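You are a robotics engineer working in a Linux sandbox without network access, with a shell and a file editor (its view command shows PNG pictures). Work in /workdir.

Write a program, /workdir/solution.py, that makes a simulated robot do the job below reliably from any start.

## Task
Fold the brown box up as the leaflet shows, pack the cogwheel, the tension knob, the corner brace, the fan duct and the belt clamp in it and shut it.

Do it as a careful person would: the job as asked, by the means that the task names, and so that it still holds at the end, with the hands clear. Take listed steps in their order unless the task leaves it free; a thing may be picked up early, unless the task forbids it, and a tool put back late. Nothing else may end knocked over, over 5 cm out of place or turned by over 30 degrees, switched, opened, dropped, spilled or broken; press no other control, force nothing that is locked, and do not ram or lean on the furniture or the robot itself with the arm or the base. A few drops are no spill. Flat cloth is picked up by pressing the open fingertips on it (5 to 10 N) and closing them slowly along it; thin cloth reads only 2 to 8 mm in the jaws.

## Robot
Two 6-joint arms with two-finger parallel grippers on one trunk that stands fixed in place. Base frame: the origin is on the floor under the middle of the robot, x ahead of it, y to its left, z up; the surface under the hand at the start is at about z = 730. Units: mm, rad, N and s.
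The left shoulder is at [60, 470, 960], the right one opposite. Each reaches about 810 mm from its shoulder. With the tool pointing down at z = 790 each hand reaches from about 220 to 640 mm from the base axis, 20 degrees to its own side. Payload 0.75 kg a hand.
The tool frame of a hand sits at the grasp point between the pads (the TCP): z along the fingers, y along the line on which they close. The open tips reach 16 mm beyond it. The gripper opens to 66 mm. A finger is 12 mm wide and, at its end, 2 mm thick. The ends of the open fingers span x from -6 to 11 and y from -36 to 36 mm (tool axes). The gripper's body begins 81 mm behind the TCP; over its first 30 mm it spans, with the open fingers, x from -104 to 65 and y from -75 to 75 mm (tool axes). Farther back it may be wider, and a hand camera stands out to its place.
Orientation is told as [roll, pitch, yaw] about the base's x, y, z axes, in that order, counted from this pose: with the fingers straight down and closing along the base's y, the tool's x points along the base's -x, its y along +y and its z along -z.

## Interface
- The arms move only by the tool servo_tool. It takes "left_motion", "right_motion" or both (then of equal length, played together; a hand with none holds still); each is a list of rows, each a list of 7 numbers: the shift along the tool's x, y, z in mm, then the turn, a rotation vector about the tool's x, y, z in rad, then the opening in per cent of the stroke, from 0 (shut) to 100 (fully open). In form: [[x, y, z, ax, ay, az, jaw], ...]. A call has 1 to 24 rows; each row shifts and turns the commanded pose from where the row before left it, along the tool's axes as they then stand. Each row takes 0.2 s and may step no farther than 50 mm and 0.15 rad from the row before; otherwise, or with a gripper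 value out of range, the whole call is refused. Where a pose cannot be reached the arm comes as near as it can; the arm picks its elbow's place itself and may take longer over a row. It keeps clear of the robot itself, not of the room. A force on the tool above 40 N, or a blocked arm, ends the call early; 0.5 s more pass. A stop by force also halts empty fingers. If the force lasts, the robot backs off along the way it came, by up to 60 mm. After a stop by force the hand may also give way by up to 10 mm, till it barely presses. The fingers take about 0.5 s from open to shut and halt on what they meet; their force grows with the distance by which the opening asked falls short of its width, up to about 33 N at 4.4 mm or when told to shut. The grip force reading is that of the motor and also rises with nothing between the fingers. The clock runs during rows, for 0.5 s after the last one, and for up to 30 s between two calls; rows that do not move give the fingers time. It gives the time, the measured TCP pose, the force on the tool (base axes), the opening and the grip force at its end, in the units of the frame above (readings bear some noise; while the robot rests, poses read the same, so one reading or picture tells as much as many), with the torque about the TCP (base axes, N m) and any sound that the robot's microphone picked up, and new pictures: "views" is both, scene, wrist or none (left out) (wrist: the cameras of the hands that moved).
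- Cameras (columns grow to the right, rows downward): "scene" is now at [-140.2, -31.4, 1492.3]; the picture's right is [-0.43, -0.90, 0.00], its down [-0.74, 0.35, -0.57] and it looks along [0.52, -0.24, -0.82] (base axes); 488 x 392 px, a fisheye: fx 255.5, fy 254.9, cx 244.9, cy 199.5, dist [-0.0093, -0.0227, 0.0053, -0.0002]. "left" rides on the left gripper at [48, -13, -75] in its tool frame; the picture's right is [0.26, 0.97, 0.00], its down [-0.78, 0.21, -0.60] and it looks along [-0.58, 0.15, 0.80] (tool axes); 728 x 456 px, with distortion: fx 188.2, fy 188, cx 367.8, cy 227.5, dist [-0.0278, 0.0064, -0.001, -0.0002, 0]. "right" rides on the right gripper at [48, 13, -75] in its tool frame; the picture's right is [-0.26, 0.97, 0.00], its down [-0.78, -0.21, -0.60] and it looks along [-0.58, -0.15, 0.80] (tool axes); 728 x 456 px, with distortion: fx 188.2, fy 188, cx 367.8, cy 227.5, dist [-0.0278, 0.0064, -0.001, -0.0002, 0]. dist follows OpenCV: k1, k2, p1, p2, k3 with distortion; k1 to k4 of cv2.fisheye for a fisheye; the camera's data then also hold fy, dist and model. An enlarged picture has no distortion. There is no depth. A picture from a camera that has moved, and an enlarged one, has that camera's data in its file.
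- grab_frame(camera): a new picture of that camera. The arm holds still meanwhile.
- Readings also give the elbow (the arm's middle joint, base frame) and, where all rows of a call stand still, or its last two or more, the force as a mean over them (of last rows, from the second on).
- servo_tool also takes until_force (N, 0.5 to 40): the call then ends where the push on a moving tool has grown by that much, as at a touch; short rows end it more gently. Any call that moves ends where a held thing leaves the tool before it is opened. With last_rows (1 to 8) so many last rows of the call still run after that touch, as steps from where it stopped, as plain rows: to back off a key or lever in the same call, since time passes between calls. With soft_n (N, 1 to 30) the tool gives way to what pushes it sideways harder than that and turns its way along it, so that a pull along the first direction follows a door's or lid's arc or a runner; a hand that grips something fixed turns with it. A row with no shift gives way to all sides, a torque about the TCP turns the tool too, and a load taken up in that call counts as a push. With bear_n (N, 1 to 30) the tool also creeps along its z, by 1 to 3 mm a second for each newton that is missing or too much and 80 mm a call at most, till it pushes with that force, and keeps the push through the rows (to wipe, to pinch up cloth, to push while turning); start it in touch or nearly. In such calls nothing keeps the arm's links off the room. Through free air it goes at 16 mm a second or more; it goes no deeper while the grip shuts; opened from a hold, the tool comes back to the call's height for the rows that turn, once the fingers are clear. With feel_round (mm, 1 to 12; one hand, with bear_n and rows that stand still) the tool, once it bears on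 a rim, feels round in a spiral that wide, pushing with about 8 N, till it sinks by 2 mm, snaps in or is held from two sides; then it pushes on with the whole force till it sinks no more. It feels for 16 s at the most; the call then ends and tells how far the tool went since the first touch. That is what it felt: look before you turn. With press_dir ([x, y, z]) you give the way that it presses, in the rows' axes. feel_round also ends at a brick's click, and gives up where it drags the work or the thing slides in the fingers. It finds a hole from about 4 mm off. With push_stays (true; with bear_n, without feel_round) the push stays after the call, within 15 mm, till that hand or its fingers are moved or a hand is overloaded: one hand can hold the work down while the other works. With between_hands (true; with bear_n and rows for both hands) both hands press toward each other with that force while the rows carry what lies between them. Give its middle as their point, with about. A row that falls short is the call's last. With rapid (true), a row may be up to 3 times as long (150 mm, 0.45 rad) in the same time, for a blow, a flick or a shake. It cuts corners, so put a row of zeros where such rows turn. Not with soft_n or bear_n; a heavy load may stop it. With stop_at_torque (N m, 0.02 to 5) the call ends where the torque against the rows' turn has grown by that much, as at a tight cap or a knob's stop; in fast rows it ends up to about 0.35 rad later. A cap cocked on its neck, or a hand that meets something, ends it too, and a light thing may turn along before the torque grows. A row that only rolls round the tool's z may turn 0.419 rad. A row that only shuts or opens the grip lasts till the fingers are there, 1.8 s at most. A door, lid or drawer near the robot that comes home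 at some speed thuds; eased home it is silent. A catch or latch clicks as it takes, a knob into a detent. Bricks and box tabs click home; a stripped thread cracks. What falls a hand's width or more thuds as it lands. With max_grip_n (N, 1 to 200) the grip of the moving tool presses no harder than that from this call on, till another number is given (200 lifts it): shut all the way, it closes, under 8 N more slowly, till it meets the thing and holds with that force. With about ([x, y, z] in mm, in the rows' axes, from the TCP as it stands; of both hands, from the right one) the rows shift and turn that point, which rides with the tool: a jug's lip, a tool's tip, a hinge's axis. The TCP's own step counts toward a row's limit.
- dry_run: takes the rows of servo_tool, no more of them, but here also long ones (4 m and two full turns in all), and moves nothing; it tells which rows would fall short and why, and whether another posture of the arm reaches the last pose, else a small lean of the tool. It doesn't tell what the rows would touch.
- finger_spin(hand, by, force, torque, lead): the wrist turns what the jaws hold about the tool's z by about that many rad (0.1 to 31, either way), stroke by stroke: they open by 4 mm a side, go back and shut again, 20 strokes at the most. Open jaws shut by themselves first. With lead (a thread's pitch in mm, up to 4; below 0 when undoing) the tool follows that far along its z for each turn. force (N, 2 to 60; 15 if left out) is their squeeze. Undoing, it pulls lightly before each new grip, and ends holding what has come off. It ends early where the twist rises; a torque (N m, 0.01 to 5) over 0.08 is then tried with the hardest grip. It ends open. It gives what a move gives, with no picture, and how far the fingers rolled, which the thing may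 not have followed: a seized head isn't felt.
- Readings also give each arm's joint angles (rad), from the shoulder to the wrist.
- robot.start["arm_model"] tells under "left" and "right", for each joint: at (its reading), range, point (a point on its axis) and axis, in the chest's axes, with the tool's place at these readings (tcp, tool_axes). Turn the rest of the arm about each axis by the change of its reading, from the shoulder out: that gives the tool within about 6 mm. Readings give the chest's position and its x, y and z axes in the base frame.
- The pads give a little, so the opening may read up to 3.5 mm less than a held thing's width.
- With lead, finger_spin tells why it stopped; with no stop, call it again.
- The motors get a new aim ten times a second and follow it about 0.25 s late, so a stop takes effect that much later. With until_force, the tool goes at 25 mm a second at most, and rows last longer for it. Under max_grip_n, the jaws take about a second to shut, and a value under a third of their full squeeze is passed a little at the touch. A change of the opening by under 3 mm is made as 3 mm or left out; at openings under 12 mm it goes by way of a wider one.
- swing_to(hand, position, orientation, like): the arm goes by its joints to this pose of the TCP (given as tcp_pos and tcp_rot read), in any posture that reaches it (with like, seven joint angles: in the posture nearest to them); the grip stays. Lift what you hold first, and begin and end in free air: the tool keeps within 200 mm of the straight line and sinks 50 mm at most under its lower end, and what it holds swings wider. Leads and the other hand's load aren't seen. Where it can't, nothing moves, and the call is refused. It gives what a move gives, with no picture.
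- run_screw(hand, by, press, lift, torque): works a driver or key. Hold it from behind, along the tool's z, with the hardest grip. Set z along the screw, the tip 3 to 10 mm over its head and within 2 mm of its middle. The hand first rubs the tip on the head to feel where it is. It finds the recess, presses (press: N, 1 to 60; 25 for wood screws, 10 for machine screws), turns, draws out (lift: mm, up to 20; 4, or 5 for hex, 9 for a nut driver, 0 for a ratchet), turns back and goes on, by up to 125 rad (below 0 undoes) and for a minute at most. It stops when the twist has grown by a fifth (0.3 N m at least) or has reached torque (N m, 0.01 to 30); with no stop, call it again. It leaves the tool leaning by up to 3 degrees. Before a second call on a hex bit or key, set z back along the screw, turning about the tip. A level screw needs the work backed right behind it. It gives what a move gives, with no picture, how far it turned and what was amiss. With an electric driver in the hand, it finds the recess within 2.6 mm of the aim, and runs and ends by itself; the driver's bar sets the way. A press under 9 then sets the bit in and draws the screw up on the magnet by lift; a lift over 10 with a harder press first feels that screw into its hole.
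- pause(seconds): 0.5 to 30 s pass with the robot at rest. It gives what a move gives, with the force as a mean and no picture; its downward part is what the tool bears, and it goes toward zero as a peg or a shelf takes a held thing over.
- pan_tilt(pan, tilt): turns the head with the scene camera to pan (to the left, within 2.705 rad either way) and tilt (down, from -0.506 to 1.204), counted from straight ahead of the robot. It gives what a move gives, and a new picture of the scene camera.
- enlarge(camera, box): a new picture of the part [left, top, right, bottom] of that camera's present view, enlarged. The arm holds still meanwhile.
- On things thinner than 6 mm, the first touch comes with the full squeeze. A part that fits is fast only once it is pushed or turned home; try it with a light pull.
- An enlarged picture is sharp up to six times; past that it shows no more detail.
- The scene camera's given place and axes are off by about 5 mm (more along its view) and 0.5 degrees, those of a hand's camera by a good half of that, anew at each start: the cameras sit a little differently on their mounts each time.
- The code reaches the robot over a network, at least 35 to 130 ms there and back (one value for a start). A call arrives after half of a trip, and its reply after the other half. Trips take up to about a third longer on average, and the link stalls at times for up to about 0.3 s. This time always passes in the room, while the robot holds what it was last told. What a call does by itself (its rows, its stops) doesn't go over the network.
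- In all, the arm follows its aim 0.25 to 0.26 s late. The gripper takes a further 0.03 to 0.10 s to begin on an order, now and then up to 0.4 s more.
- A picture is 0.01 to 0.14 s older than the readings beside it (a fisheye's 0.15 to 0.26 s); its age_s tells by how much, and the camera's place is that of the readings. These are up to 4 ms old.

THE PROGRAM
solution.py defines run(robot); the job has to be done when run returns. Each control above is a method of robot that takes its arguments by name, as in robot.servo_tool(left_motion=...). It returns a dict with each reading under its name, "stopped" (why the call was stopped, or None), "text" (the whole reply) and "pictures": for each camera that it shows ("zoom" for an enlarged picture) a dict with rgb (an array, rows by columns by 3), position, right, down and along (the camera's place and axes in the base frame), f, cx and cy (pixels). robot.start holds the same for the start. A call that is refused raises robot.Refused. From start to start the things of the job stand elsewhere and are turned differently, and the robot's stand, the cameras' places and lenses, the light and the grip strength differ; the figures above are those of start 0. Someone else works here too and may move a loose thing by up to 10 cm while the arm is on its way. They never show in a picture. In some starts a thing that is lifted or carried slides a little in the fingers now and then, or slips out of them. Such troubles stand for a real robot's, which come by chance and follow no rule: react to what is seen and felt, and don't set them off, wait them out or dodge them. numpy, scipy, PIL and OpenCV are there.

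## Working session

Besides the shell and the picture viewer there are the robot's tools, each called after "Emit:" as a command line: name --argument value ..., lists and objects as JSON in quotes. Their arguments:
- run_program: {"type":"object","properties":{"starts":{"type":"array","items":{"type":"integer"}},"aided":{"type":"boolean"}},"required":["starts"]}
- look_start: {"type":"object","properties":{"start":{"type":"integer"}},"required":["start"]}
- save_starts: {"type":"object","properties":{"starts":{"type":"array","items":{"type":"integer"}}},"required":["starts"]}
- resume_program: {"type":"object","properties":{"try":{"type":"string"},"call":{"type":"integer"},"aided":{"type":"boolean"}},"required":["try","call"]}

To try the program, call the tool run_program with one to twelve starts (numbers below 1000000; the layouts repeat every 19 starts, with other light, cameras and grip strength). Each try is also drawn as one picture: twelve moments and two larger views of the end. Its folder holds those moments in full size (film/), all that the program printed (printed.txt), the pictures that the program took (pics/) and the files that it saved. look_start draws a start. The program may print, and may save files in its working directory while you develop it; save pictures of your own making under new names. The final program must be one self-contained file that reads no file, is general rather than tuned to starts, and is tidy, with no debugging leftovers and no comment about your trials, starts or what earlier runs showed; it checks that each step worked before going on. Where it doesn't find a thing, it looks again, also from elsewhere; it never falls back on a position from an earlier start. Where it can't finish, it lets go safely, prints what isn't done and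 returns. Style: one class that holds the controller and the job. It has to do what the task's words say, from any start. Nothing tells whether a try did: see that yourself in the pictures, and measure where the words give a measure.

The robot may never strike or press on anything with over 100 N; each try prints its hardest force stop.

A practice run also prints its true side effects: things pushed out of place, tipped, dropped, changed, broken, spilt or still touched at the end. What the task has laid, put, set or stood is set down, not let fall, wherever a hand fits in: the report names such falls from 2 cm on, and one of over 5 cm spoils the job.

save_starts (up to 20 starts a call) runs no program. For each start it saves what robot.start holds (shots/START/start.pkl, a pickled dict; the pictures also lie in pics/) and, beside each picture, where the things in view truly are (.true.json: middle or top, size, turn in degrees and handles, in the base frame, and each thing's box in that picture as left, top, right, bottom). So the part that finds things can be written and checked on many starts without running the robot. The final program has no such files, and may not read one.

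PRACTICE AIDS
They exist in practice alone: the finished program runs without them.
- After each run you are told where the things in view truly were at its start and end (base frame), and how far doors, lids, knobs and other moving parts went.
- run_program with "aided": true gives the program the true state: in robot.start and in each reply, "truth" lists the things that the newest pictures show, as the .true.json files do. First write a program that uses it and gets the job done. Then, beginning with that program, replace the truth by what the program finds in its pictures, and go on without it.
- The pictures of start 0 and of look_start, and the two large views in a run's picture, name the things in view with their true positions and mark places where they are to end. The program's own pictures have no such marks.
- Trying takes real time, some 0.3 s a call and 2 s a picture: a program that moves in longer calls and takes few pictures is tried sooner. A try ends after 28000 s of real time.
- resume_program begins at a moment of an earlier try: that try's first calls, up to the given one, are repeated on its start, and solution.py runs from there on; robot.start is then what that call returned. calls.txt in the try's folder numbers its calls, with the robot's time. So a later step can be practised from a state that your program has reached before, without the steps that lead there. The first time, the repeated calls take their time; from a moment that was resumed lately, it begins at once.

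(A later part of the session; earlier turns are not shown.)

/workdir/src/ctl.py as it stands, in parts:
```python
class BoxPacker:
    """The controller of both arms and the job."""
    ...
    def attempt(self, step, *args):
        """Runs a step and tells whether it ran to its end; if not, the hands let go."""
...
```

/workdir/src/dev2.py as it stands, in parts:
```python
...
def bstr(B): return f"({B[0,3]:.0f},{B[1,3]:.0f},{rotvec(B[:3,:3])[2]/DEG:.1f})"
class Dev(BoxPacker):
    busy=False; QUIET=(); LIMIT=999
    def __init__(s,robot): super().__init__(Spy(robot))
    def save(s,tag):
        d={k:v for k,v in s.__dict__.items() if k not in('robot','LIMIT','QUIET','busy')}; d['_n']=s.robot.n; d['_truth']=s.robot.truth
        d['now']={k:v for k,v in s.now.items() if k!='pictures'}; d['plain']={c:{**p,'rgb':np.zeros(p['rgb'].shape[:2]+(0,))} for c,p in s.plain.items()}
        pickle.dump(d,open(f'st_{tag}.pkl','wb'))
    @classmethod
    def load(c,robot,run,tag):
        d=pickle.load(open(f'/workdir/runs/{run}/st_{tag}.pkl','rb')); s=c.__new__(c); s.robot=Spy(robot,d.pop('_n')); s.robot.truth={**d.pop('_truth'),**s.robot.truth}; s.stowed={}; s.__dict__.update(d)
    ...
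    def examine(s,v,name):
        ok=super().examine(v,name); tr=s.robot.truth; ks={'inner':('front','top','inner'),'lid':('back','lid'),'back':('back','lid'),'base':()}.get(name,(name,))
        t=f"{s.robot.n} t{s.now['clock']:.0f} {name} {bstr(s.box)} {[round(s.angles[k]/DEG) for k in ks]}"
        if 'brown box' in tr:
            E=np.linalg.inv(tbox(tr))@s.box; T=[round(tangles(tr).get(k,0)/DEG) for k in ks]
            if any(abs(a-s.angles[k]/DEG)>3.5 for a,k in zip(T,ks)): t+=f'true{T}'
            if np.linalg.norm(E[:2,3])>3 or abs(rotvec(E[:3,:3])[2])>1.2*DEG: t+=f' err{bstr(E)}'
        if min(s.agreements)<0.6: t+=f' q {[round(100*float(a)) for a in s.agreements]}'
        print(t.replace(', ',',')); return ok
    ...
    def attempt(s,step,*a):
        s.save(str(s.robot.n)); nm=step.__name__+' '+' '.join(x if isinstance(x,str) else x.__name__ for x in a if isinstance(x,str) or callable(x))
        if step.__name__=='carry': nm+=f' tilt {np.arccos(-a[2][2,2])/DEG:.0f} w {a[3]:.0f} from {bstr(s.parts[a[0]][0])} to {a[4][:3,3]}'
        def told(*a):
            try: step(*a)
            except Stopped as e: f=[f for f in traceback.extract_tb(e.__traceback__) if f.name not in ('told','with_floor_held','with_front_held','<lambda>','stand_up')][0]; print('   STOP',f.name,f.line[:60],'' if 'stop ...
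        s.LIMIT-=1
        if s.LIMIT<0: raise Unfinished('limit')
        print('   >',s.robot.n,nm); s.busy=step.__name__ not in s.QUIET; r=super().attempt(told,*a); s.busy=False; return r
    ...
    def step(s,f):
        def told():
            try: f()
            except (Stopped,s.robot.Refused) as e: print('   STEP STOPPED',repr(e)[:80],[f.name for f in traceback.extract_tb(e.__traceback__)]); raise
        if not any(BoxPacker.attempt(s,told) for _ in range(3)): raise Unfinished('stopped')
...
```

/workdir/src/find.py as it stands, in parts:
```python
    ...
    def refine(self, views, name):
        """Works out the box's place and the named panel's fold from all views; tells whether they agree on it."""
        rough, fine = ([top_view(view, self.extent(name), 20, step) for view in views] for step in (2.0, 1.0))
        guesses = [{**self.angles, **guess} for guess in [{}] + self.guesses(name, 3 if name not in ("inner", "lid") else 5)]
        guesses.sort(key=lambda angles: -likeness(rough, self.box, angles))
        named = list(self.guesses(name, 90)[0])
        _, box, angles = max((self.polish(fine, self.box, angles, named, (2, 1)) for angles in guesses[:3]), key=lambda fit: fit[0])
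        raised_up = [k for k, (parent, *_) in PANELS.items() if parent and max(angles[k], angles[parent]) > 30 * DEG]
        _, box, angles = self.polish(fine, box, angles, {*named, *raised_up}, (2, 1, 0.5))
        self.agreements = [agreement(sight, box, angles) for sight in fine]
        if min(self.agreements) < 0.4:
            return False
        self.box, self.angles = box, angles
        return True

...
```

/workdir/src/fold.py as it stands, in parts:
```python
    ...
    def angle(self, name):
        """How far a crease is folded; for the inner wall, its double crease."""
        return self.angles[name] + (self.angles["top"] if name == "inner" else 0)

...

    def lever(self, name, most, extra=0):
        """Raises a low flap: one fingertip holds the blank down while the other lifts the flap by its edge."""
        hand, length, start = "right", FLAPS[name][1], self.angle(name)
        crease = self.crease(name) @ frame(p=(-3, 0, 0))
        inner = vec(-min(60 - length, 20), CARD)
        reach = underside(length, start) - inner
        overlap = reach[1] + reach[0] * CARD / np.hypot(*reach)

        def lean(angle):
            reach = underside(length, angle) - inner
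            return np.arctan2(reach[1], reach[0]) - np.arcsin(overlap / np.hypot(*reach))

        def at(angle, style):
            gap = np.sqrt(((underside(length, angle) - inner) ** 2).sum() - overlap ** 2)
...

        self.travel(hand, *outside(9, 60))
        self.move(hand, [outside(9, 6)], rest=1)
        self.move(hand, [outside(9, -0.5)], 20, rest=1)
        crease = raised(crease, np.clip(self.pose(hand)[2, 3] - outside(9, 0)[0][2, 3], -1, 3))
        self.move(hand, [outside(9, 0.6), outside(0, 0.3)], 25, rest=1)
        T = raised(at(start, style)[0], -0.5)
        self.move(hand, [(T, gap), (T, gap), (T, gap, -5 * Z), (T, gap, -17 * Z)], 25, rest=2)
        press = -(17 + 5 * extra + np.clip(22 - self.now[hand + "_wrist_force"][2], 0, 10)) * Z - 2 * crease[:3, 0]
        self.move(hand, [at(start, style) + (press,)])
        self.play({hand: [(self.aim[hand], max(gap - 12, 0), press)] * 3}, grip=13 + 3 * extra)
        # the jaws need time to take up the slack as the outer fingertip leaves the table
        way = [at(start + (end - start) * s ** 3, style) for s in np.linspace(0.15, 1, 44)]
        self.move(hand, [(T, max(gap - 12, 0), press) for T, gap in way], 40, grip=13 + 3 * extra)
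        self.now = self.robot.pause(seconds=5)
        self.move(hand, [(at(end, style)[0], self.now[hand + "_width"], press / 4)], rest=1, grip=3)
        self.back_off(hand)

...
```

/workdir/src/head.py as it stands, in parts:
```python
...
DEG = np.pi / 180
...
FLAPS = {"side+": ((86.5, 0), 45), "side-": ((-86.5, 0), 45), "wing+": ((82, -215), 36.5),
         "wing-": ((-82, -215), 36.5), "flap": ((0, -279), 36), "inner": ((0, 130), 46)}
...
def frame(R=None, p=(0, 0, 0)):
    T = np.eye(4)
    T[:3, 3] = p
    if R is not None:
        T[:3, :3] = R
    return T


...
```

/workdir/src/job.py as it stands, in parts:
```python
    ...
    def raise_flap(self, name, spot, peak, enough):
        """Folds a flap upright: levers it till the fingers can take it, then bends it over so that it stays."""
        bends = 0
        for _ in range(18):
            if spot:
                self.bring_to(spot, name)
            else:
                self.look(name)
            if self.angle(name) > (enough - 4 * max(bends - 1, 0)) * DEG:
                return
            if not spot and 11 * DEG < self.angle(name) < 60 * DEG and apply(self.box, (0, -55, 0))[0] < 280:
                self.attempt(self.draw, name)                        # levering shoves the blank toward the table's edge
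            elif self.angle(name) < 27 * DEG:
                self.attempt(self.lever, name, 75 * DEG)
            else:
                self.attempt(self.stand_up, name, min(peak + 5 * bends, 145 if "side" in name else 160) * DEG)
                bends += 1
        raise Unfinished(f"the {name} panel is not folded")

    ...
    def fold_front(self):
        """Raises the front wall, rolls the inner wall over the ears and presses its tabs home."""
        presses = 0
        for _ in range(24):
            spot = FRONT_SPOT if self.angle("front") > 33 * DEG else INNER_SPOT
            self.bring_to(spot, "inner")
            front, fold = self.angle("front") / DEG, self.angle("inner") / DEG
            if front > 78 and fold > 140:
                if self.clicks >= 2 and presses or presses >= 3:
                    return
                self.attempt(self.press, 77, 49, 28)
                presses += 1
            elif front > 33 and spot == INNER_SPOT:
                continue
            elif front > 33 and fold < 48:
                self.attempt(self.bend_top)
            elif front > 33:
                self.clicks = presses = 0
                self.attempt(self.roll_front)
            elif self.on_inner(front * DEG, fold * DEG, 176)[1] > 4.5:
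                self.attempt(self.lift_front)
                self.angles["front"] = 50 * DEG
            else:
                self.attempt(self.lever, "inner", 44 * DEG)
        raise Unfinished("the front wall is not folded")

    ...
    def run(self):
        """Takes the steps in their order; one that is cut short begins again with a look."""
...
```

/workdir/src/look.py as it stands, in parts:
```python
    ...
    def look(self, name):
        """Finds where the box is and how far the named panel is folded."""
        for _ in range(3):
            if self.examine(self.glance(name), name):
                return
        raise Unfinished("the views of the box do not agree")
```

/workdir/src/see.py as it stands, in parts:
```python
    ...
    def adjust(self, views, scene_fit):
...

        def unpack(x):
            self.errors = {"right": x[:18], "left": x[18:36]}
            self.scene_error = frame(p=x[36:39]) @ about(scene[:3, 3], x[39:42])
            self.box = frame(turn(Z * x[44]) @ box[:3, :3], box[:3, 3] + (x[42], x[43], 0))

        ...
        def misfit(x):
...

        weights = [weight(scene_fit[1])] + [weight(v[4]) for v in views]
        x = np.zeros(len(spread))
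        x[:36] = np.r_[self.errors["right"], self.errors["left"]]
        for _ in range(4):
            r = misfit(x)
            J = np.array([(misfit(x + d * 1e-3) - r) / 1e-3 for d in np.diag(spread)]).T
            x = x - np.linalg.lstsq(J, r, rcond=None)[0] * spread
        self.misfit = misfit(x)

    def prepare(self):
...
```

```bash
cd /workdir; python3 - <<'E'
def sub(p,a,b):
    t=open(p).read(); assert t.count(a)==1,(p,a,t.count(a)); open(p,'w').write(t.replace(a,b))
sub('src/see.py','        self.misfit = misfit(x)\n','        unpack(x)\n')
sub('src/find.py','''        self.agreements = [agreement(sight, box, angles) for sight in fine]
        if min(self.agreements) < 0.4:
''','''        if min(agreement(sight, box, angles) for sight in fine) < 0.4:
''')
sub('src/fold.py','def lever(self, name, most, extra=0):','def lever(self, name, most, firmly):')
sub('src/fold.py','''        hand, length, start = "right", FLAPS[name][1], self.angle(name)
        crease = self.crease(name) @ frame(p=(-3, 0, 0))
''','''        hand, length, start = "right", FLAPS[name][1], self.angle(name)
        force, grip = (22, 16) if firmly else (17, 13)
        crease = self.crease(name) @ frame(p=(-3, 0, 0))
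''')
sub('src/fold.py','-(17 + 5 * extra + np.clip','-(force + np.clip')
sub('src/fold.py','press)] * 3}, grip=13 + 3 * extra)','press)] * 3}, grip=grip)')
sub('src/fold.py','40, grip=13 + 3 * extra)','40, grip=grip)')
sub('src/job.py','''        bends = 0
        for _ in range(18):''','''        bends = starts = 0
        for _ in range(28):''')
sub('src/job.py','''                self.attempt(self.lever, name, 75 * DEG)
''','''                flat = self.angle(name) < 7 * DEG                    # after a slip, every other try is firmer
                self.attempt(self.lever, name, 75 * DEG, flat and starts % 2 == 1)
                starts += flat
''')
sub('src/job.py','''        presses = 0
        for _ in range(24):''','''        presses = starts = 0
        for _ in range(28):''')
sub('src/job.py','''                self.attempt(self.lever, "inner", 44 * DEG)
''','''                self.attempt(self.lever, "inner", 44 * DEG, starts % 3 == 2)
                starts += 1
''')
sub('src/dev2.py','''class Dev(BoxPacker):
''','''AG=[]; _agreement=agreement
def agreement(sight,box,angles,least=0.05):
    r=_agreement(sight,box,angles,least)
    if least==0.05: AG.append(r)
    return r
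class Dev(BoxPacker):
''')
sub('src/dev2.py','ok=super().examine(v,name); tr=','AG.clear(); ok=super().examine(v,name); s.agreements=list(AG); tr=')
sub('src/dev2.py',"        if step.__name__=='carry':","        if step.__name__=='lever' and a[2]: nm=nm+' FIRM'\n        if step.__name__=='carry':")
E
cat > mkfinal.sh <<'E'
#!/bin/bash
cd /workdir/src
{ cat head.py match.py; echo; cat ctl.py see.py look.py find.py parts.py fold.py roll.py lid.py job.py; printf '\n\ndef run(robot):\n    BoxPacker(robot).run()\n'; } > ../solution.py
cd ..; python3 -m py_compile solution.py && cp solution.py final.py && wc -l solution.py && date
E
chmod +x mkfinal.sh; ./mkfinal.sh; python3 -m pyflakes solution.py 2>&1 | head; python3 -m pycodestyle --max-line-length=140 solution.py 2>&1 | head; awk 'length>130' solution.py | wc -l; awk '{ if (length>m) m=length } END {print m}' solution.py; grep -n -B3 -A2 "^class BoxPacker" solution.py; grep -n "while " solution.py | grep -v '"""\|#'
python3 - <<'E'
import re,ast
t=open('/workdir/solution.py').read(); tree=ast.parse(t)
names=[n.name for n in ast.walk(tree) if isinstance(n,(ast.FunctionDef,ast.ClassDef))]+[x.id for n in tree.body if isinstance(n,ast.Assign) for tt in n.targets for x in ast.walk(tt) if isinstance(x,ast.Name)]
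for n in sorted(set(names)):
    if len(re.findall(r'\b'+n+r'\b',t))<2: print('unused',n)
for a in sorted(set(re.findall(r'self\.(\w+)',t))):
    if len(re.findall(r'self\.'+a+r'\b',t))<2 and 'def '+a not in t: print('attr once',a)
E
```

```text
1666 solution.py
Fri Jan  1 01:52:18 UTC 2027
python3.13: No module named pyflakes
python3.13: No module named pycodestyle
14
146
420-    return np.vdot(painted, sight[4]) / (max(np.vdot(painted, painted * sight[3]), least * np.vdot(painted, painted)) + 1)
421-
422-
423:class BoxPacker:
424-    """The controller of both arms and the job."""
425-
unused __init__
```

Emit:
run_program --starts '[100,101,102,103,104,105,106,107,108,109,110,111]' --aided false

```text
start 100: the program ran to its end; ended at 2027 s after 806 calls; force stops 0; side effects: none; picture: runs/094_start100/film.png
truly, at the start (base frame, mm): brown box middle [335.0, -93.0, 731.0], turned 172.0 degrees; cogwheel middle [511.0, 274.0, 738.0], turned -123.0 degrees; brown box inside top [335.0, -95.0, 733.0], turned 172.0 degrees; tension knob middle [527.0, 44.0, 738.0], turned 127.0 degrees; corner brace middle [401.0, 141.0, 739.0], turned -25.0 degrees; fan duct middle [302.0, 245.0, 738.0], turned 179.0 degrees; belt clamp middle [587.0, 135.0, 738.0], turned -148.0 degrees; bed spacer middle [390.0, 375.0, 738.0], turned -90.0 degrees; bed spacer middle [390.0, 425.0, 738.0], turned -90.0 degrees; top bearing middle [325.0, 360.0, 735.0], turned -90.0 degrees; brown box front wall middle [350.0, 10.0, 731.0], turned to -0.0 degrees (shut 90.0, open 0.0); bed arm middle [482.0, 424.0, 744.0], turned -88.0 degrees; brown box wall top middle [354.0, 35.0, 731.0], turned to -0.0 degrees (shut 90.0, open 0.0); bed spacer middle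 [390.0, 475.0, 738.0], turned -90.0 degrees; brown box inner wall middle [358.0, 61.0, 731.0], turned to -0.0 degrees (shut 90.0, open 0.0); bed plate middle [315.0, 445.0, 734.0], turned -94.0 degrees
truly, at the end (base frame, mm): brown box middle [327.0, -7.0, 731.0], turned 178.0 degrees; brown box inside top [327.0, -8.0, 733.0], turned 178.0 degrees; tension knob middle [375.0, -37.0, 741.0], turned 118.0 degrees; bed plate middle [315.0, 445.0, 734.0], turned -94.0 degrees; hand knob middle [265.0, 360.0, 739.0], turned -90.0 degrees; bed arm middle [482.0, 424.0, 744.0], turned -88.0 degrees; stepper driver middle [335.0, -585.0, 742.0], turned -81.0 degrees; stepper driver middle [275.0, -585.0, 742.0], turned -82.0 degrees; lift base middle [410.0, 610.0, 755.0], turned -90.0 degrees; top bridge middle [270.0, 610.0, 738.0], turned -88.0 degrees; stepper driver middle [335.0, -640.0, 742.0], turned -94.0 degrees; stepper driver middle [275.0, -640.0, 742.0], turned -86.0 degrees; control board middle [445.0, -645.0, 742.0], turned -90.0 degrees; brown box wall top middle [329.0, 72.0, 776.0], turned to 91.6 degrees (shut 90.0, open 0.0); stepper driver middle [335.0, -695.0, 742.0], turned -94.0 degrees; stepper driver middle [275.0, -695.0, 742.0], turned -86.0 degrees
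truly, parts that move: brown box front wall turns from 90 (shut) to 0 (open) degrees: -0 at the start, -0.1 to 91.8 on the way, 89.4 at the end; brown box wall top turns from 90 (shut) to 0 (open) degrees: -0 at the start, -0 to 98.4 on the way, 91.6 at the end; brown box inner wall turns from 90 (shut) to 0 (open) degrees: -0 at the start, -0.2 to 108.9 on the way, 87.5 at the end; brown box lid flap turns from 90 (shut) to 0 (open) degrees: 0 at the start, 0 to 121.8 on the way, 85.2 at the end; brown box lid turns from 90 (shut) to 0 (open) degrees: -0 at the start, -1.2 to 94.7 on the way, 94.4 at the end; brown box left lid wing turns from 90 (shut) to 0 (open) degrees: 0 at the start, 0 to 156.9 on the way, 89.7 at the end; brown box left side turns from 90 (shut) to 0 (open) degrees: 0 at the start, 0 to 143.1 on the way, 89.6 at the end; brown box right side turns from 90 (shut) to 0 (open) degrees: -0 at the start, -0 to 142.1 on the way, 89.4 at the end
The box is folded, packed and shut.

start 101: the program ran to its end; ended at 2280 s after 911 calls; force stops 6, the hardest at 42 N; side effects: none; picture: runs/094_start101/film.png
truly, at the start (base frame, mm): brown box middle [434.0, -216.0, 731.0], turned 144.0 degrees; cogwheel middle [492.0, 30.0, 738.0], turned 18.0 degrees; brown box inside top [433.0, -217.0, 733.0], turned 144.0 degrees; tension knob middle [423.0, 24.0, 738.0], turned 28.0 degrees; corner brace middle [307.0, 68.0, 739.0], turned 67.0 degrees; fan duct middle [555.0, 14.0, 738.0], turned 97.0 degrees; belt clamp middle [587.0, 120.0, 738.0], turned 140.0 degrees; brown box right side middle [345.0, -152.0, 731.0], turned to -0.0 degrees (shut 90.0, open 0.0); brown box right back ear middle [285.0, -236.0,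 731.0], turned to 0.0 degrees (shut 90.0, open 0.0); hand knob middle [315.0, 260.0, 739.0], turned -90.0 degrees; brown box right front ear middle [408.0, -66.0, 731.0], turned to -0.0 degrees (shut 90.0, open 0.0); top bearing middle [375.0, 260.0, 735.0], turned -90.0 degrees; brown box back wall middle [373.0, -301.0, 731.0], turned to -0.0 degrees (shut 90.0, open 0.0); brown box front wall middle [495.0, -131.0, 731.0], turned to -0.0 degrees (shut 90.0, open 0.0); bed spacer middle [440.0, 275.0, 738.0], turned -90.0 degrees; brown box wall top middle [510.0, -111.0, 731.0], turned to -0.0 degrees (shut 90.0, open 0.0)
truly, at the end (base frame, mm): brown box middle [337.0, -12.0, 731.0], turned 180.0 degrees; brown box inside top [337.0, -14.0, 733.0], turned 180.0 degrees; bed plate middle [365.0, 345.0, 734.0], turned -94.0 degrees; top bridge middle [320.0, 510.0, 738.0], turned -88.0 degrees; hand knob middle [315.0, 260.0, 739.0], turned -90.0 degrees; lift base middle [460.0, 510.0, 755.0], turned -90.0 degrees; bed arm middle [532.0, 324.0, 744.0], turned -88.0 degrees; stepper driver middle [325.0, -685.0, 742.0], turned -82.0 degrees; lift motor middle [455.0, 655.0, 760.0], turned -85.0 degrees; stepper driver middle [385.0, -685.0, 742.0], turned -81.0 degrees; brown box back wall middle [337.0, -95.0, 754.0], turned to 87.4 degrees (shut 90.0, open 0.0); brown box left back ear middle [398.0, -91.0, 754.0], turned to 89.4 degrees (shut 90.0, open 0.0); brown box wall top middle [337.0, 66.0, 777.0], turned to 90.6 degrees (shut 90.0, open 0.0); brown box front wall middle [337.0, 70.0, 754.0], turned to 89.3 degrees (shut 90.0, open 0.0); brown box inner wall middle [337.0, 63.0, 754.0], turned to 88.5 degrees (shut 90.0, open 0.0); brown box right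 front ear middle [279.0, 66.0, 754.0], turned to 89.6 degrees (shut 90.0, open 0.0)
truly, parts that move: brown box right side turns from 90 (shut) to 0 (open) degrees: -0 at the start, -0 to 142.3 on the way, 89.5 at the end; brown box right back ear turns from 90 (shut) to 0 (open) degrees: 0 at the start, -13.2 to 146.3 on the way, 89.4 at the end; brown box right front ear turns from 90 (shut) to 0 (open) degrees: -0 at the start, -12.9 to 151.2 on the way, 89.6 at the end; brown box back wall turns from 90 (shut) to 0 (open) degrees: -0 at the start, -1 to 90.6 on the way, 87.4 at the end; brown box front wall turns from 90 (shut) to 0 (open) degrees: -0 at the start, -0.1 to 91.7 on the way, 89.3 at the end; brown box wall top turns from 90 (shut) to 0 (open) degrees: -0 at the start, -0 to 98.4 on the way, 90.6 at the end; brown box lid turns from 90 (shut) to 0 (open) degrees: -0 at the start, -1.1 to 94.5 on the way, 94.5 at the end; brown box left lid wing turns from 90 (shut) to 0 (open) degrees: 0 at the start, 0 to 157.4 on the way, 89.3 at the end
The box is folded, packed and shut.

start 102: the program ran to its end; ended at 2046 s after 816 calls; force stops 3, the hardest at 58 N; side effects: none; picture: runs/094_start102/film.png
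truly, at the start (base frame, mm): brown box middle [438.0, -230.0, 731.0], turned 175.0 degrees; cogwheel middle [310.0, 88.0, 738.0], turned -22.0 degrees; brown box inside top [438.0, -232.0, 733.0], turned 175.0 degrees; tension knob middle [624.0, 105.0, 738.0], turned 96.0 degrees; corner brace middle [415.0, 3.0, 739.0], turned -96.0 degrees; fan duct middle [494.0, 56.0, 738.0], turned -9.0 degrees; belt clamp middle [431.0, 88.0, 738.0], turned 29.0 degrees; brown box right side middle [329.0, -221.0, 731.0], turned to -0.0 degrees (shut 90.0, open 0.0); brown box right back ear middle [321.0, -324.0, 731.0], turned to 0.0 degrees (shut 90.0, open 0.0); brown box right front ear middle [339.0, -114.0, 731.0], turned to -0.0 degrees (shut 90.0, open 0.0); hand knob middle [315.0, 260.0, 739.0], turned -90.0 degrees; top bearing middle [375.0, 260.0, 735.0], turned -90.0 degrees; brown box front wall middle [447.0, -126.0, 731.0], turned to -0.0 degrees (shut 90.0, open 0.0); brown box back wall middle [429.0, -334.0, 731.0], turned to -0.0 degrees (shut 90.0, open 0.0); brown box wall top middle [449.0, -100.0, 731.0], turned to -0.0 degrees (shut 90.0, open 0.0); brown box inner wall middle [451.0, -75.0, 731.0], turned to -0.0 degrees (shut 90.0, open 0.0)
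truly, at the end (base frame, mm): brown box middle [338.0, -11.0, 731.0], turned 179.0 degrees; brown box inside top [338.0, -13.0, 733.0], turned 179.0 degrees; bed plate middle [365.0, 345.0, 734.0], turned -94.0 degrees; top bridge middle [320.0, 510.0, 738.0], turned -88.0 degrees; hand knob middle [315.0, 260.0, 739.0], turned -90.0 degrees; lift base middle [460.0, 510.0, 755.0], turned -90.0 degrees; bed arm middle [532.0, 324.0, 744.0], turned -88.0 degrees; lift motor middle [455.0, 655.0, 760.0], turned -85.0 degrees; stepper driver middle [325.0, -685.0, 742.0], turned -82.0 degrees; stepper driver middle [385.0, -685.0, 742.0], turned -81.0 degrees; brown box back wall middle [337.0, -94.0, 754.0], turned to 87.3 degrees (shut 90.0, open 0.0); brown box right back ear middle [276.0, -89.0, 754.0], turned to 89.4 degrees (shut 90.0, open 0.0); brown box left back ear middle [398.0, -91.0, 754.0], turned to 89.4 degrees (shut 90.0, open 0.0); brown box wall top middle [339.0, 67.0, 776.0], turned to 93.6 degrees (shut 90.0, open 0.0); brown box front wall middle [339.0, 70.0, 754.0], turned to 89.4 degrees (shut 90.0, open 0.0); brown box right front ear middle [281.0, 68.0, 754.0], turned to 89.6 degrees (shut 90.0, open 0.0)
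truly, parts that move: brown box right side turns from 90 (shut) to 0 (open) degrees: -0 at the start, -0 to 147.8 on the way, 89.7 at the end; brown box right back ear turns from 90 (shut) to 0 (open) degrees: 0 at the start, -27.8 to 152.8 on the way, 89.4 at the end; brown box right front ear turns from 90 (shut) to 0 (open) degrees: -0 at the start, -27.8 to 149.8 on the way, 89.6 at the end; brown box front wall turns from 90 (shut) to 0 (open) degrees: -0 at the start, -0.1 to 91.4 on the way, 89.4 at the end; brown box back wall turns from 90 (shut) to 0 (open) degrees: -0 at the start, -1.4 to 90.6 on the way, 87.3 at the end; brown box wall top turns from 90 (shut) to 0 (open) degrees: -0 at the start, -0 to 97.8 on the way, 93.6 at the end; brown box inner wall turns from 90 (shut) to 0 (open) degrees: -0 at the start, -0 to 106.3 on the way, 85.5 at the end; brown box right lid wing turns from 90 (shut) to 0 (open) degrees: 0 at the start, 0 to 153.2 on the way, 90.3 at the end
The box is folded, packed and shut.

start 103: the program ran to its end; ended at 2623 s after 1007 calls; force stops 1, the hardest at 40 N; side effects: none; picture: runs/094_start103/film.png
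truly, at the start (base frame, mm): brown box middle [318.0, -180.0, 731.0], turned 157.0 degrees; cogwheel middle [344.0, 192.0, 738.0], turned -134.0 degrees; brown box inside top [317.0, -182.0, 733.0], turned 157.0 degrees; tension knob middle [521.0, -59.0, 738.0], turned -169.0 degrees; corner brace middle [507.0, 0.0, 739.0], turned 3.0 degrees; fan duct middle [342.0, 64.0, 738.0], turned 27.0 degrees; belt clamp middle [566.0, 43.0, 738.0], turned 131.0 degrees; brown box inner wall middle [378.0, -37.0, 731.0], turned to -0.0 degrees (shut 90.0, open 0.0); brown box left side middle [418.0, -223.0, 731.0], turned to 0.0 degrees (shut 90.0, open 0.0); brown box wall top middle [368.0, -61.0, 731.0], turned to -0.0 degrees (shut 90.0, open 0.0); brown box right front ear middle [259.0, -40.0, 731.0], turned to -0.0 degrees (shut 90.0, open 0.0); bed spacer middle [340.0, 275.0, 738.0], turned -90.0 degrees; top bearing middle [275.0, 260.0, 735.0], turned -90.0 degrees; brown box back wall middle [277.0, -276.0, 731.0], turned to -0.0 degrees (shut 90.0, open 0.0); brown box left back ear middle [377.0, -318.0, 731.0], turned to 0.0 degrees (shut 90.0, open 0.0); brown box front wall middle [358.0, -84.0, 731.0], turned to -0.0 degrees (shut 90.0, open 0.0)
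truly, at the end (base frame, mm): brown box middle [334.0, 1.0, 731.0], turned 179.0 degrees; brown box inside top [334.0, -1.0, 733.0], turned 179.0 degrees; tension knob middle [333.0, -1.0, 741.0], turned -65.0 degrees; bed plate middle [265.0, 345.0, 734.0], turned -94.0 degrees; lift base middle [360.0, 510.0, 755.0], turned -90.0 degrees; bed arm middle [432.0, 324.0, 744.0], turned -88.0 degrees; top bridge middle [220.0, 510.0, 738.0], turned -88.0 degrees; lift leaflet middle [639.0, 440.0, 863.0], turned -90.0 degrees; lift motor middle [355.0, 655.0, 760.0], turned -85.0 degrees; brown box wall top middle [335.0, 79.0, 776.0], turned to 94.4 degrees (shut 90.0, open 0.0); stepper driver middle [285.0, -685.0, 742.0], turned -81.0 degrees; box leaflet middle [658.0, -271.0, 863.0], turned -89.0 degrees; stepper driver middle [225.0, -685.0, 742.0], turned -82.0 degrees; brown box front wall middle [335.0, 82.0, 754.0], turned to 89.4 degrees (shut 90.0, open 0.0); brown box back wall middle [333.0, -82.0, 754.0], turned to 87.3 degrees (shut 90.0, open 0.0); brown box right front ear middle [277.0, 80.0, 754.0], turned to 89.6 degrees (shut 90.0, open 0.0)
truly, parts that move: brown box inner wall turns from 90 (shut) to 0 (open) degrees: -0 at the start, -0.1 to 108.5 on the way, 84.7 at the end; brown box left side turns from 90 (shut) to 0 (open) degrees: 0 at the start, 0 to 140 on the way, 89.7 at the end; brown box wall top turns from 90 (shut) to 0 (open) degrees: -0 at the start, -0 to 96.9 on the way, 94.4 at the end; brown box right front ear turns from 90 (shut) to 0 (open) degrees: -0 at the start, -3.8 to 158.2 on the way, 89.6 at the end; brown box back wall turns from 90 (shut) to 0 (open) degrees: -0 at the start, -1.3 to 90.6 on the way, 87.3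 at the end; brown box left back ear turns from 90 (shut) to 0 (open) degrees: 0 at the start, -8.3 to 155.4 on the way, 89.4 at the end; brown box front wall turns from 90 (shut) to 0 (open) degrees: -0 at the start, -0.1 to 91.7 on the way, 89.4 at the end; brown box left lid wing turns from 90 (shut) to 0 (open) degrees: 0 at the start, 0 to 148.3 on the way, 88.1 at the end
The box is folded, packed and shut.

start 104: the program ran to its end; ended at 526 s after 217 calls; force stops 1, the hardest at 40 N; side effects: none; picture: runs/094_start104/film.png
truly, at the start (base frame, mm): brown box middle [380.0, -225.0, 731.0], turned -164.0 degrees; cogwheel middle [407.0, 48.0, 738.0], turned 83.0 degrees; brown box inside top [380.0, -227.0, 733.0], turned -164.0 degrees; tension knob middle [579.0, 140.0, 738.0], turned -173.0 degrees; corner brace middle [535.0, 10.0, 739.0], turned 16.0 degrees; fan duct middle [561.0, 239.0, 738.0], turned 144.0 degrees; belt clamp middle [295.0, 61.0, 738.0], turned -101.0 degrees; brown box front wall middle [350.0, -125.0, 731.0], turned to -0.0 degrees (shut 90.0, open 0.0); brown box wall top middle [343.0, -100.0, 731.0], turned to -0.0 degrees (shut 90.0, open 0.0); brown box inner wall middle [336.0, -76.0, 731.0], turned to -0.0 degrees (shut 90.0, open 0.0); brown box right front ear middle [245.0, -153.0, 731.0], turned to -0.0 degrees (shut 90.0, open 0.0); brown box right side middle [275.0, -256.0, 731.0], turned to 0.0 degrees (shut 90.0, open 0.0); brown box left front ear middle [454.0, -92.0, 731.0], turned to -0.0 degrees (shut 90.0, open 0.0); brown box left side middle [484.0, -194.0, 731.0], turned to 0.0 degrees (shut 90.0, open 0.0); brown box back wall middle [409.0, -325.0, 731.0],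 turned to -0.0 degrees (shut 90.0, open 0.0); brown box right back ear middle [304.0, -355.0, 731.0], turned to 0.0 degrees (shut 90.0, open 0.0)
truly, at the end (base frame, mm): brown box middle [420.0, -166.0, 732.0], turned 178.0 degrees; cogwheel middle [477.0, 201.0, 738.0], turned 65.0 degrees; brown box inside top [420.0, -168.0, 733.0], turned 178.0 degrees; tension knob middle [579.0, 140.0, 738.0], turned -173.0 degrees; corner brace middle [535.0, 10.0, 739.0], turned 16.0 degrees; fan duct middle [561.0, 239.0, 738.0], turned 144.0 degrees; belt clamp middle [295.0, 61.0, 738.0], turned -101.0 degrees; brown box right lid wing middle [313.0, -369.0, 732.0], turned to 0.1 degrees (shut 90.0, open 0.0); bed plate middle [365.0, 395.0, 734.0], turned -94.0 degrees; hand knob middle [315.0, 310.0, 739.0], turned -90.0 degrees; brown box lid middle [413.0, -370.0, 731.0], turned to 0.0 degrees (shut 90.0, open 0.0); brown box right back ear middle [313.0, -266.0, 746.0], turned to 0.4 degrees (shut 90.0, open 0.0); brown box lid flap middle [409.0, -464.0, 731.0], turned to 0.0 degrees (shut 90.0, open 0.0); top bridge middle [320.0, 560.0, 738.0], turned -88.0 degrees; brown box back wall middle [416.0, -271.0, 732.0], turned to -0.0 degrees (shut 90.0, open 0.0); brown box left lid wing middle [512.0, -376.0, 732.0], turned to 0.0 degrees (shut 90.0, open 0.0)
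truly, parts that move: brown box front wall turns from 90 (shut) to 0 (open) degrees: -0 at the start, -0 to 0.2 on the way, 0.1 at the end; brown box wall top turns from 90 (shut) to 0 (open) degrees: -0 at the start, -0 to -0 on the way, -0 at the end; brown box inner wall turns from 90 (shut) to 0 (open) degrees: -0 at the start, -0 to -0 on the way, -0 at the end; brown box right front ear turns from 90 (shut) to 0 (open) degrees: -0 at the start, -0 to 0.2 on the way, 0.2 at the end; brown box right side turns from 90 (shut) to 0 (open) degrees: 0 at the start, 0 to 72.7 on the way, 40.4 at the end; brown box left front ear turns from 90 (shut) to 0 (open) degrees: -0 at the start, -4.8 to -0 on the way, -1.1 at the end; brown box left side turns from 90 (shut) to 0 (open) degrees: 0 at the start, 0 to 137.9 on the way, 81.5 at the end; brown box back wall turns from 90 (shut) to 0 (open) degrees: -0 at the start, -0.5 to 0.3 on the way, -0 at the end
Not done, as the parts could not be cleared from the box's way: the near side, the front ears, the back ears, the front wall, the far wing, the near wing, the tuck flap, the back wall, packing, shutting the lid, taking the hands away.

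start 105: the program ran to its end; ended at 850 s after 319 calls; force stops 0; side effects: none; picture: runs/094_start105/film.png
truly, at the start (base frame, mm): brown box middle [321.0, -185.0, 731.0], turned -170.0 degrees; cogwheel middle [368.0, 197.0, 738.0], turned 84.0 degrees; brown box inside top [322.0, -187.0, 733.0], turned -170.0 degrees; tension knob middle [448.0, 0.0, 738.0], turned -81.0 degrees; corner brace middle [520.0, -98.0, 739.0], turned -62.0 degrees; fan duct middle [527.0, 123.0, 738.0], turned 13.0 degrees; belt clamp middle [382.0, 117.0, 738.0], turned 131.0 degrees; brown box left side middle [429.0, -166.0, 731.0], turned to 0.0 degrees (shut 90.0, open 0.0); brown box left front ear middle [410.0, -61.0, 731.0], turned to -0.0 degrees (shut 90.0, open 0.0); brown box front wall middle [303.0, -82.0, 731.0], turned to -0.0 degrees (shut 90.0, open 0.0); brown box left back ear middle [446.0, -268.0, 731.0], turned to 0.0 degrees (shut 90.0, open 0.0); brown box back wall middle [339.0, -288.0, 731.0], turned to -0.0 degrees (shut 90.0, open 0.0); brown box wall top middle [299.0, -57.0, 731.0], turned to -0.0 degrees (shut 90.0, open 0.0); brown box inner wall middle [295.0, -32.0, 731.0], turned to -0.0 degrees (shut 90.0, open 0.0); top bearing middle [325.0, 260.0, 735.0], turned -90.0 degrees; hand knob middle [265.0, 260.0, 739.0], turned -90.0 degrees
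truly, at the end (base frame, mm): brown box middle [362.0, -185.0, 732.0], turned 180.0 degrees; cogwheel middle [368.0, 197.0, 738.0], turned 84.0 degrees; brown box inside top [362.0, -187.0, 733.0], turned 180.0 degrees; tension knob middle [478.0, 200.0, 738.0], turned -33.0 degrees; corner brace middle [295.0, 78.0, 739.0], turned -30.0 degrees; fan duct middle [527.0, 123.0, 738.0], turned 13.0 degrees; belt clamp middle [382.0, 117.0, 738.0], turned 131.0 degrees; brown box lid middle [360.0, -389.0, 731.0], turned to 0.0 degrees (shut 90.0, open 0.0); bed spacer middle [390.0, 375.0, 738.0], turned -90.0 degrees; brown box right back ear middle [269.0, -288.0, 753.0], turned to -0.4 degrees (shut 90.0, open 0.0); bed plate middle [315.0, 345.0, 734.0], turned -94.0 degrees; brown box right lid wing middle [261.0, -391.0, 732.0], turned to 0.1 degrees (shut 90.0, open 0.0); brown box lid flap middle [359.0, -483.0, 732.0], turned to 0.0 degrees (shut 90.0, open 0.0); bed spacer middle [390.0, 325.0, 738.0], turned -90.0 degrees; brown box back wall middle [361.0, -290.0, 732.0], turned to -0.0 degrees (shut 90.0, open 0.0); brown box left back ear middle [424.0, -263.0, 755.0], turned to 91.5 degrees (shut 90.0, open 0.0)
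truly, parts that move: brown box left side turns from 90 (shut) to 0 (open) degrees: 0 at the start, 0 to 146.1 on the way, 86.7 at the end; brown box left front ear turns from 90 (shut) to 0 (open) degrees: -0 at the start, -22.9 to 149.8 on the way, 88.9 at the end; brown box front wall turns from 90 (shut) to 0 (open) degrees: -0 at the start, -0 to 1.1 on the way, 0.9 at the end; brown box left back ear turns from 90 (shut) to 0 (open) degrees: 0 at the start, -23.3 to 153.4 on the way, 91.5 at the end; brown box back wall turns from 90 (shut) to 0 (open) degrees: -0 at the start, -0.9 to 1 on the way, -0 at the end; brown box wall top turns from 90 (shut) to 0 (open) degrees: -0 at the start, -0 to -0 on the way, 0 at the end; brown box inner wall turns from 90 (shut) to 0 (open) degrees: -0 at the start, -0 to -0 on the way, -0 at the end; brown box lid turns from 90 (shut) to 0 (open) degrees: -0 at the start, -0.2 to 0.1 on the way, 0 at the end
Not done, as the back ear- panel is not folded: the back ears, the front wall, the far wing, the near wing, the tuck flap, the back wall, packing, shutting the lid, taking the hands away.

start 106: the program ran to its end; ended at 2146 s after 857 calls; force stops 5, the hardest at 46 N; side effects: none; picture: runs/094_start106/film.png
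truly, at the start (base frame, mm): brown box middle [351.0, -156.0, 731.0], turned 172.0 degrees; cogwheel middle [500.0, 231.0, 738.0], turned -151.0 degrees; brown box inside top [351.0, -157.0, 733.0], turned 172.0 degrees; tension knob middle [248.0, 56.0, 738.0], turned -107.0 degrees; corner brace middle [581.0, 122.0, 739.0], turned 138.0 degrees; fan duct middle [370.0, 88.0, 738.0], turned 46.0 degrees; belt clamp middle [500.0, 161.0, 738.0], turned -88.0 degrees; brown box front wall middle [365.0, -52.0, 731.0], turned to -0.0 degrees (shut 90.0, open 0.0); brown box right side middle [243.0, -141.0, 731.0], turned to -0.0 degrees (shut 90.0, open 0.0); brown box wall top middle [368.0, -27.0, 731.0], turned to -0.0 degrees (shut 90.0, open 0.0); brown box right front ear middle [257.0, -35.0, 731.0], turned to -0.0 degrees (shut 90.0, open 0.0); brown box back wall middle [337.0, -259.0, 731.0], turned to -0.0 degrees (shut 90.0, open 0.0); brown box left side middle [459.0, -170.0, 731.0], turned to 0.0 degrees (shut 90.0, open 0.0); brown box inner wall middle [372.0, -1.0, 731.0], turned to -0.0 degrees (shut 90.0, open 0.0); brown box right back ear middle [229.0, -244.0, 731.0], turned to 0.0 degrees (shut 90.0, open 0.0); brown box left front ear middle [473.0, -64.0, 731.0], turned to -0.0 degrees (shut 90.0, open 0.0)
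truly, at the end (base frame, mm): brown box middle [307.0, -19.0, 731.0], turned 179.0 degrees; cogwheel middle [261.0, 9.0, 741.0], turned -127.0 degrees; brown box inside top [307.0, -21.0, 733.0], turned 179.0 degrees; tension knob middle [308.0, -20.0, 741.0], turned -105.0 degrees; corner brace middle [355.0, -52.0, 742.0], turned 179.0 degrees; fan duct middle [356.0, 9.0, 741.0], turned 89.0 degrees; belt clamp middle [258.0, -50.0, 741.0], turned 0.0 degrees; brown box lid flap middle [305.0, -147.0, 926.0], turned to 44.9 degrees (shut 90.0, open 0.0); bed plate middle [315.0, 445.0, 734.0], turned -94.0 degrees; hand knob middle [265.0, 360.0, 739.0], turned -90.0 degrees; brown box lid middle [305.0, -147.0, 836.0], turned to 42.2 degrees (shut 90.0, open 0.0); brown box left lid wing middle [388.0, -131.0, 841.0], turned to 88.7 degrees (shut 90.0, open 0.0); stepper driver middle [335.0, -585.0, 742.0], turned -81.0 degrees; bed arm middle [482.0, 424.0, 744.0], turned -88.0 degrees; stepper driver middle [275.0, -585.0, 742.0], turned -82.0 degrees; brown box right lid wing middle [224.0, -128.0, 841.0], turned to 92.3 degrees (shut 90.0, open 0.0)
truly, parts that move: brown box front wall turns from 90 (shut) to 0 (open) degrees: -0 at the start, -0.1 to 91.7 on the way, 89.4 at the end; brown box right side turns from 90 (shut) to 0 (open) degrees: -0 at the start, -0 to 149.9 on the way, 89.8 at the end; brown box wall top turns from 90 (shut) to 0 (open) degrees: -0 at the start, -0 to 99 on the way, 94 at the end; brown box right front ear turns from 90 (shut) to 0 (open) degrees: -0 at the start, -34.6 to 149.1 on the way, 89.6 at the end; brown box back wall turns from 90 (shut) to 0 (open) degrees: -0 at the start, -1.1 to 90.6 on the way, 68 at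 the end; brown box left side turns from 90 (shut) to 0 (open) degrees: 0 at the start, 0 to 144.6 on the way, 89.8 at the end; brown box inner wall turns from 90 (shut) to 0 (open) degrees: -0 at the start, -0.1 to 109.4 on the way, 85.1 at the end; brown box right back ear turns from 90 (shut) to 0 (open) degrees: 0 at the start, -35.2 to 149.6 on the way, 89.7 at the end
The box is folded, packed and shut.

start 107: the program ran to its end; ended at 2478 s after 953 calls; force stops 1, the hardest at 48 N; side effects: none; picture: runs/094_start107/film.png
truly, at the start (base frame, mm): brown box middle [316.0, -167.0, 731.0], turned 164.0 degrees; cogwheel middle [430.0, 77.0, 738.0], turned 86.0 degrees; brown box inside top [315.0, -168.0, 733.0], turned 164.0 degrees; tension knob middle [253.0, 250.0, 738.0], turned 25.0 degrees; corner brace middle [298.0, 82.0, 739.0], turned 137.0 degrees; fan duct middle [549.0, 121.0, 738.0], turned -92.0 degrees; belt clamp middle [338.0, 258.0, 738.0], turned 40.0 degrees; brown box right front ear middle [240.0, -34.0, 731.0], turned to -0.0 degrees (shut 90.0, open 0.0); brown box front wall middle [345.0, -66.0, 731.0], turned to -0.0 degrees (shut 90.0, open 0.0); brown box wall top middle [352.0, -41.0, 731.0], turned to -0.0 degrees (shut 90.0, open 0.0); brown box inner wall middle [359.0, -17.0, 731.0], turned to -0.0 degrees (shut 90.0, open 0.0); brown box right side middle [211.0, -136.0, 731.0], turned to -0.0 degrees (shut 90.0, open 0.0); brown box left front ear middle [450.0, -94.0, 731.0], turned to -0.0 degrees (shut 90.0, open 0.0); hand knob middle [265.0, 360.0, 739.0], turned -90.0 degrees; top bearing middle [325.0, 360.0, 735.0], turned -90.0 degrees; brown box left side middle [420.0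, -197.0, 731.0], turned to 0.0 degrees (shut 90.0, open 0.0)
truly, at the end (base frame, mm): brown box middle [335.0, -7.0, 731.0], turned -180.0 degrees; brown box inside top [335.0, -9.0, 733.0], turned -180.0 degrees; hand knob middle [265.0, 360.0, 739.0], turned -90.0 degrees; bed plate middle [315.0, 445.0, 734.0], turned -94.0 degrees; bed arm middle [482.0, 424.0, 744.0], turned -88.0 degrees; stepper driver middle [335.0, -585.0, 742.0], turned -81.0 degrees; stepper driver middle [275.0, -585.0, 742.0], turned -82.0 degrees; top bridge middle [270.0, 610.0, 738.0], turned -88.0 degrees; lift base middle [410.0, 610.0, 755.0], turned -90.0 degrees; stepper driver middle [335.0, -640.0, 742.0], turned -94.0 degrees; stepper driver middle [275.0, -640.0, 742.0], turned -86.0 degrees; control board middle [445.0, -645.0, 742.0], turned -90.0 degrees; stepper driver middle [335.0, -695.0, 742.0], turned -94.0 degrees; brown box wall top middle [335.0, 71.0, 776.0], turned to 92.8 degrees (shut 90.0, open 0.0); stepper driver middle [275.0, -695.0, 742.0], turned -86.0 degrees; brown box back wall middle [335.0, -90.0, 754.0], turned to 87.3 degrees (shut 90.0, open 0.0)
truly, parts that move: brown box right front ear turns from 90 (shut) to 0 (open) degrees: -0 at the start, -11.6 to 151.6 on the way, 89.6 at the end; brown box front wall turns from 90 (shut) to 0 (open) degrees: -0 at the start, -0.1 to 91.5 on the way, 89.4 at the end; brown box wall top turns from 90 (shut) to 0 (open) degrees: -0 at the start, -0 to 96.9 on the way, 92.8 at the end; brown box inner wall turns from 90 (shut) to 0 (open) degrees: -0 at the start, -0.2 to 109.9 on the way, 86.3 at the end; brown box right side turns from 90 (shut) to 0 (open) degrees: -0 at the start, -0 to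 141.7 on the way, 89.5 at the end; brown box left front ear turns from 90 (shut) to 0 (open) degrees: -0 at the start, -14.6 to 151.2 on the way, 89.6 at the end; brown box left side turns from 90 (shut) to 0 (open) degrees: 0 at the start, 0 to 143.1 on the way, 89.9 at the end; brown box left lid wing turns from 90 (shut) to 0 (open) degrees: 0 at the start, 0 to 158.3 on the way, 89.1 at the end
The box is folded, packed and shut.

start 108: the program ran to its end; ended at 2128 s after 905 calls; force stops 4, the hardest at 54 N; side effects: none; picture: runs/094_start108/film.png
truly, at the start (base frame, mm): brown box middle [322.0, -258.0, 731.0], turned 178.0 degrees; cogwheel middle [554.0, -8.0, 738.0], turned -63.0 degrees; brown box inside top [322.0, -260.0, 733.0], turned 178.0 degrees; tension knob middle [479.0, -78.0, 738.0], turned -48.0 degrees; corner brace middle [273.0, 19.0, 739.0], turned 77.0 degrees; fan duct middle [431.0, 52.0, 738.0], turned -5.0 degrees; belt clamp middle [350.0, 6.0, 738.0], turned -32.0 degrees; brown box left back ear middle [426.0, -366.0, 731.0], turned to 0.0 degrees (shut 90.0, open 0.0); box leaflet middle [666.0, -302.0, 863.0], turned -78.0 degrees; brown box left lid wing middle [413.0, -468.0, 731.0], turned to 0.0 degrees (shut 90.0, open 0.0); brown box left side middle [431.0, -262.0, 731.0], turned to 0.0 degrees (shut 90.0, open 0.0); brown box back wall middle [318.0, -362.0, 731.0], turned to -0.0 degrees (shut 90.0, open 0.0); brown box lid middle [314.0, -461.0, 731.0], turned to -0.0 degrees (shut 90.0, open 0.0); brown box inner wall middle [328.0, -103.0, 731.0], turned to -0.0 degrees (shut 90.0, open 0.0); brown box wall top middle [327.0, -128.0, 731.0], turned to -0.0 degrees (shut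 90.0, open 0.0); top bearing middle [275.0, 210.0, 735.0], turned -90.0 degrees
truly, at the end (base frame, mm): brown box middle [333.0, -13.0, 731.0], turned -180.0 degrees; cogwheel middle [357.0, 139.0, 738.0], turned -34.0 degrees; brown box inside top [333.0, -14.0, 733.0], turned -180.0 degrees; tension knob middle [502.0, 118.0, 738.0], turned 52.0 degrees; corner brace middle [501.0, 178.0, 739.0], turned 149.0 degrees; fan duct middle [606.0, 95.0, 738.0], turned -90.0 degrees; belt clamp middle [446.0, 178.0, 738.0], turned -31.0 degrees; brown box lid flap middle [334.0, -254.0, 858.0], turned to 71.8 degrees (shut 90.0, open 0.0); lift base middle [360.0, 460.0, 755.0], turned -90.0 degrees; brown box lid middle [334.0, -196.0, 799.0], turned to -0.4 degrees (shut 90.0, open 0.0); brown box right lid wing middle [253.0, -189.0, 815.0], turned to 94.4 degrees (shut 90.0, open 0.0); brown box left lid wing middle [416.0, -188.0, 815.0], turned to 90.1 degrees (shut 90.0, open 0.0); bed plate middle [265.0, 295.0, 734.0], turned -94.0 degrees; top bridge middle [220.0, 460.0, 738.0], turned -88.0 degrees; bed arm middle [432.0, 274.0, 744.0], turned -88.0 degrees; lift motor middle [355.0, 605.0, 760.0], turned -85.0 degrees
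truly, parts that move: brown box left back ear turns from 90 (shut) to 0 (open) degrees: 0 at the start, -7.8 to 155 on the way, 92.2 at the end; brown box left lid wing turns from 90 (shut) to 0 (open) degrees: 0 at the start, 0 to 159.6 on the way, 90.1 at the end; brown box left side turns from 90 (shut) to 0 (open) degrees: 0 at the start, 0 to 139.8 on the way, 89.7 at the end; brown box back wall turns from 90 (shut) to 0 (open) degrees: -0 at the start, -1.3 to 33.9 on the way, 33.8 at the end; brown box lid turns from 90 (shut) to 0 (open) degrees: -0 at the start, -0.5 to 2 on the way, -0.4 at the end; brown box inner wall turns from 90 (shut) to 0 (open) degrees: -0 at the start, -0.2 to 107.5 on the way, 85.4 at the end; brown box wall top turns from 90 (shut) to 0 (open) degrees: -0 at the start, -0 to 97.8 on the way, 93.7 at the end; brown box right lid wing turns from 90 (shut) to 0 (open) degrees: 0 at the start, 0 to 157.9 on the way, 94.4 at the end
Not done, as not in the box: cogwheel, tension knob, corner brace, fan duct, belt clamp: packing, shutting the lid, taking the hands away.

start 109: the program ran to its end; ended at 2155 s after 864 calls; force stops 0; side effects: none; picture: runs/094_start109/film.png
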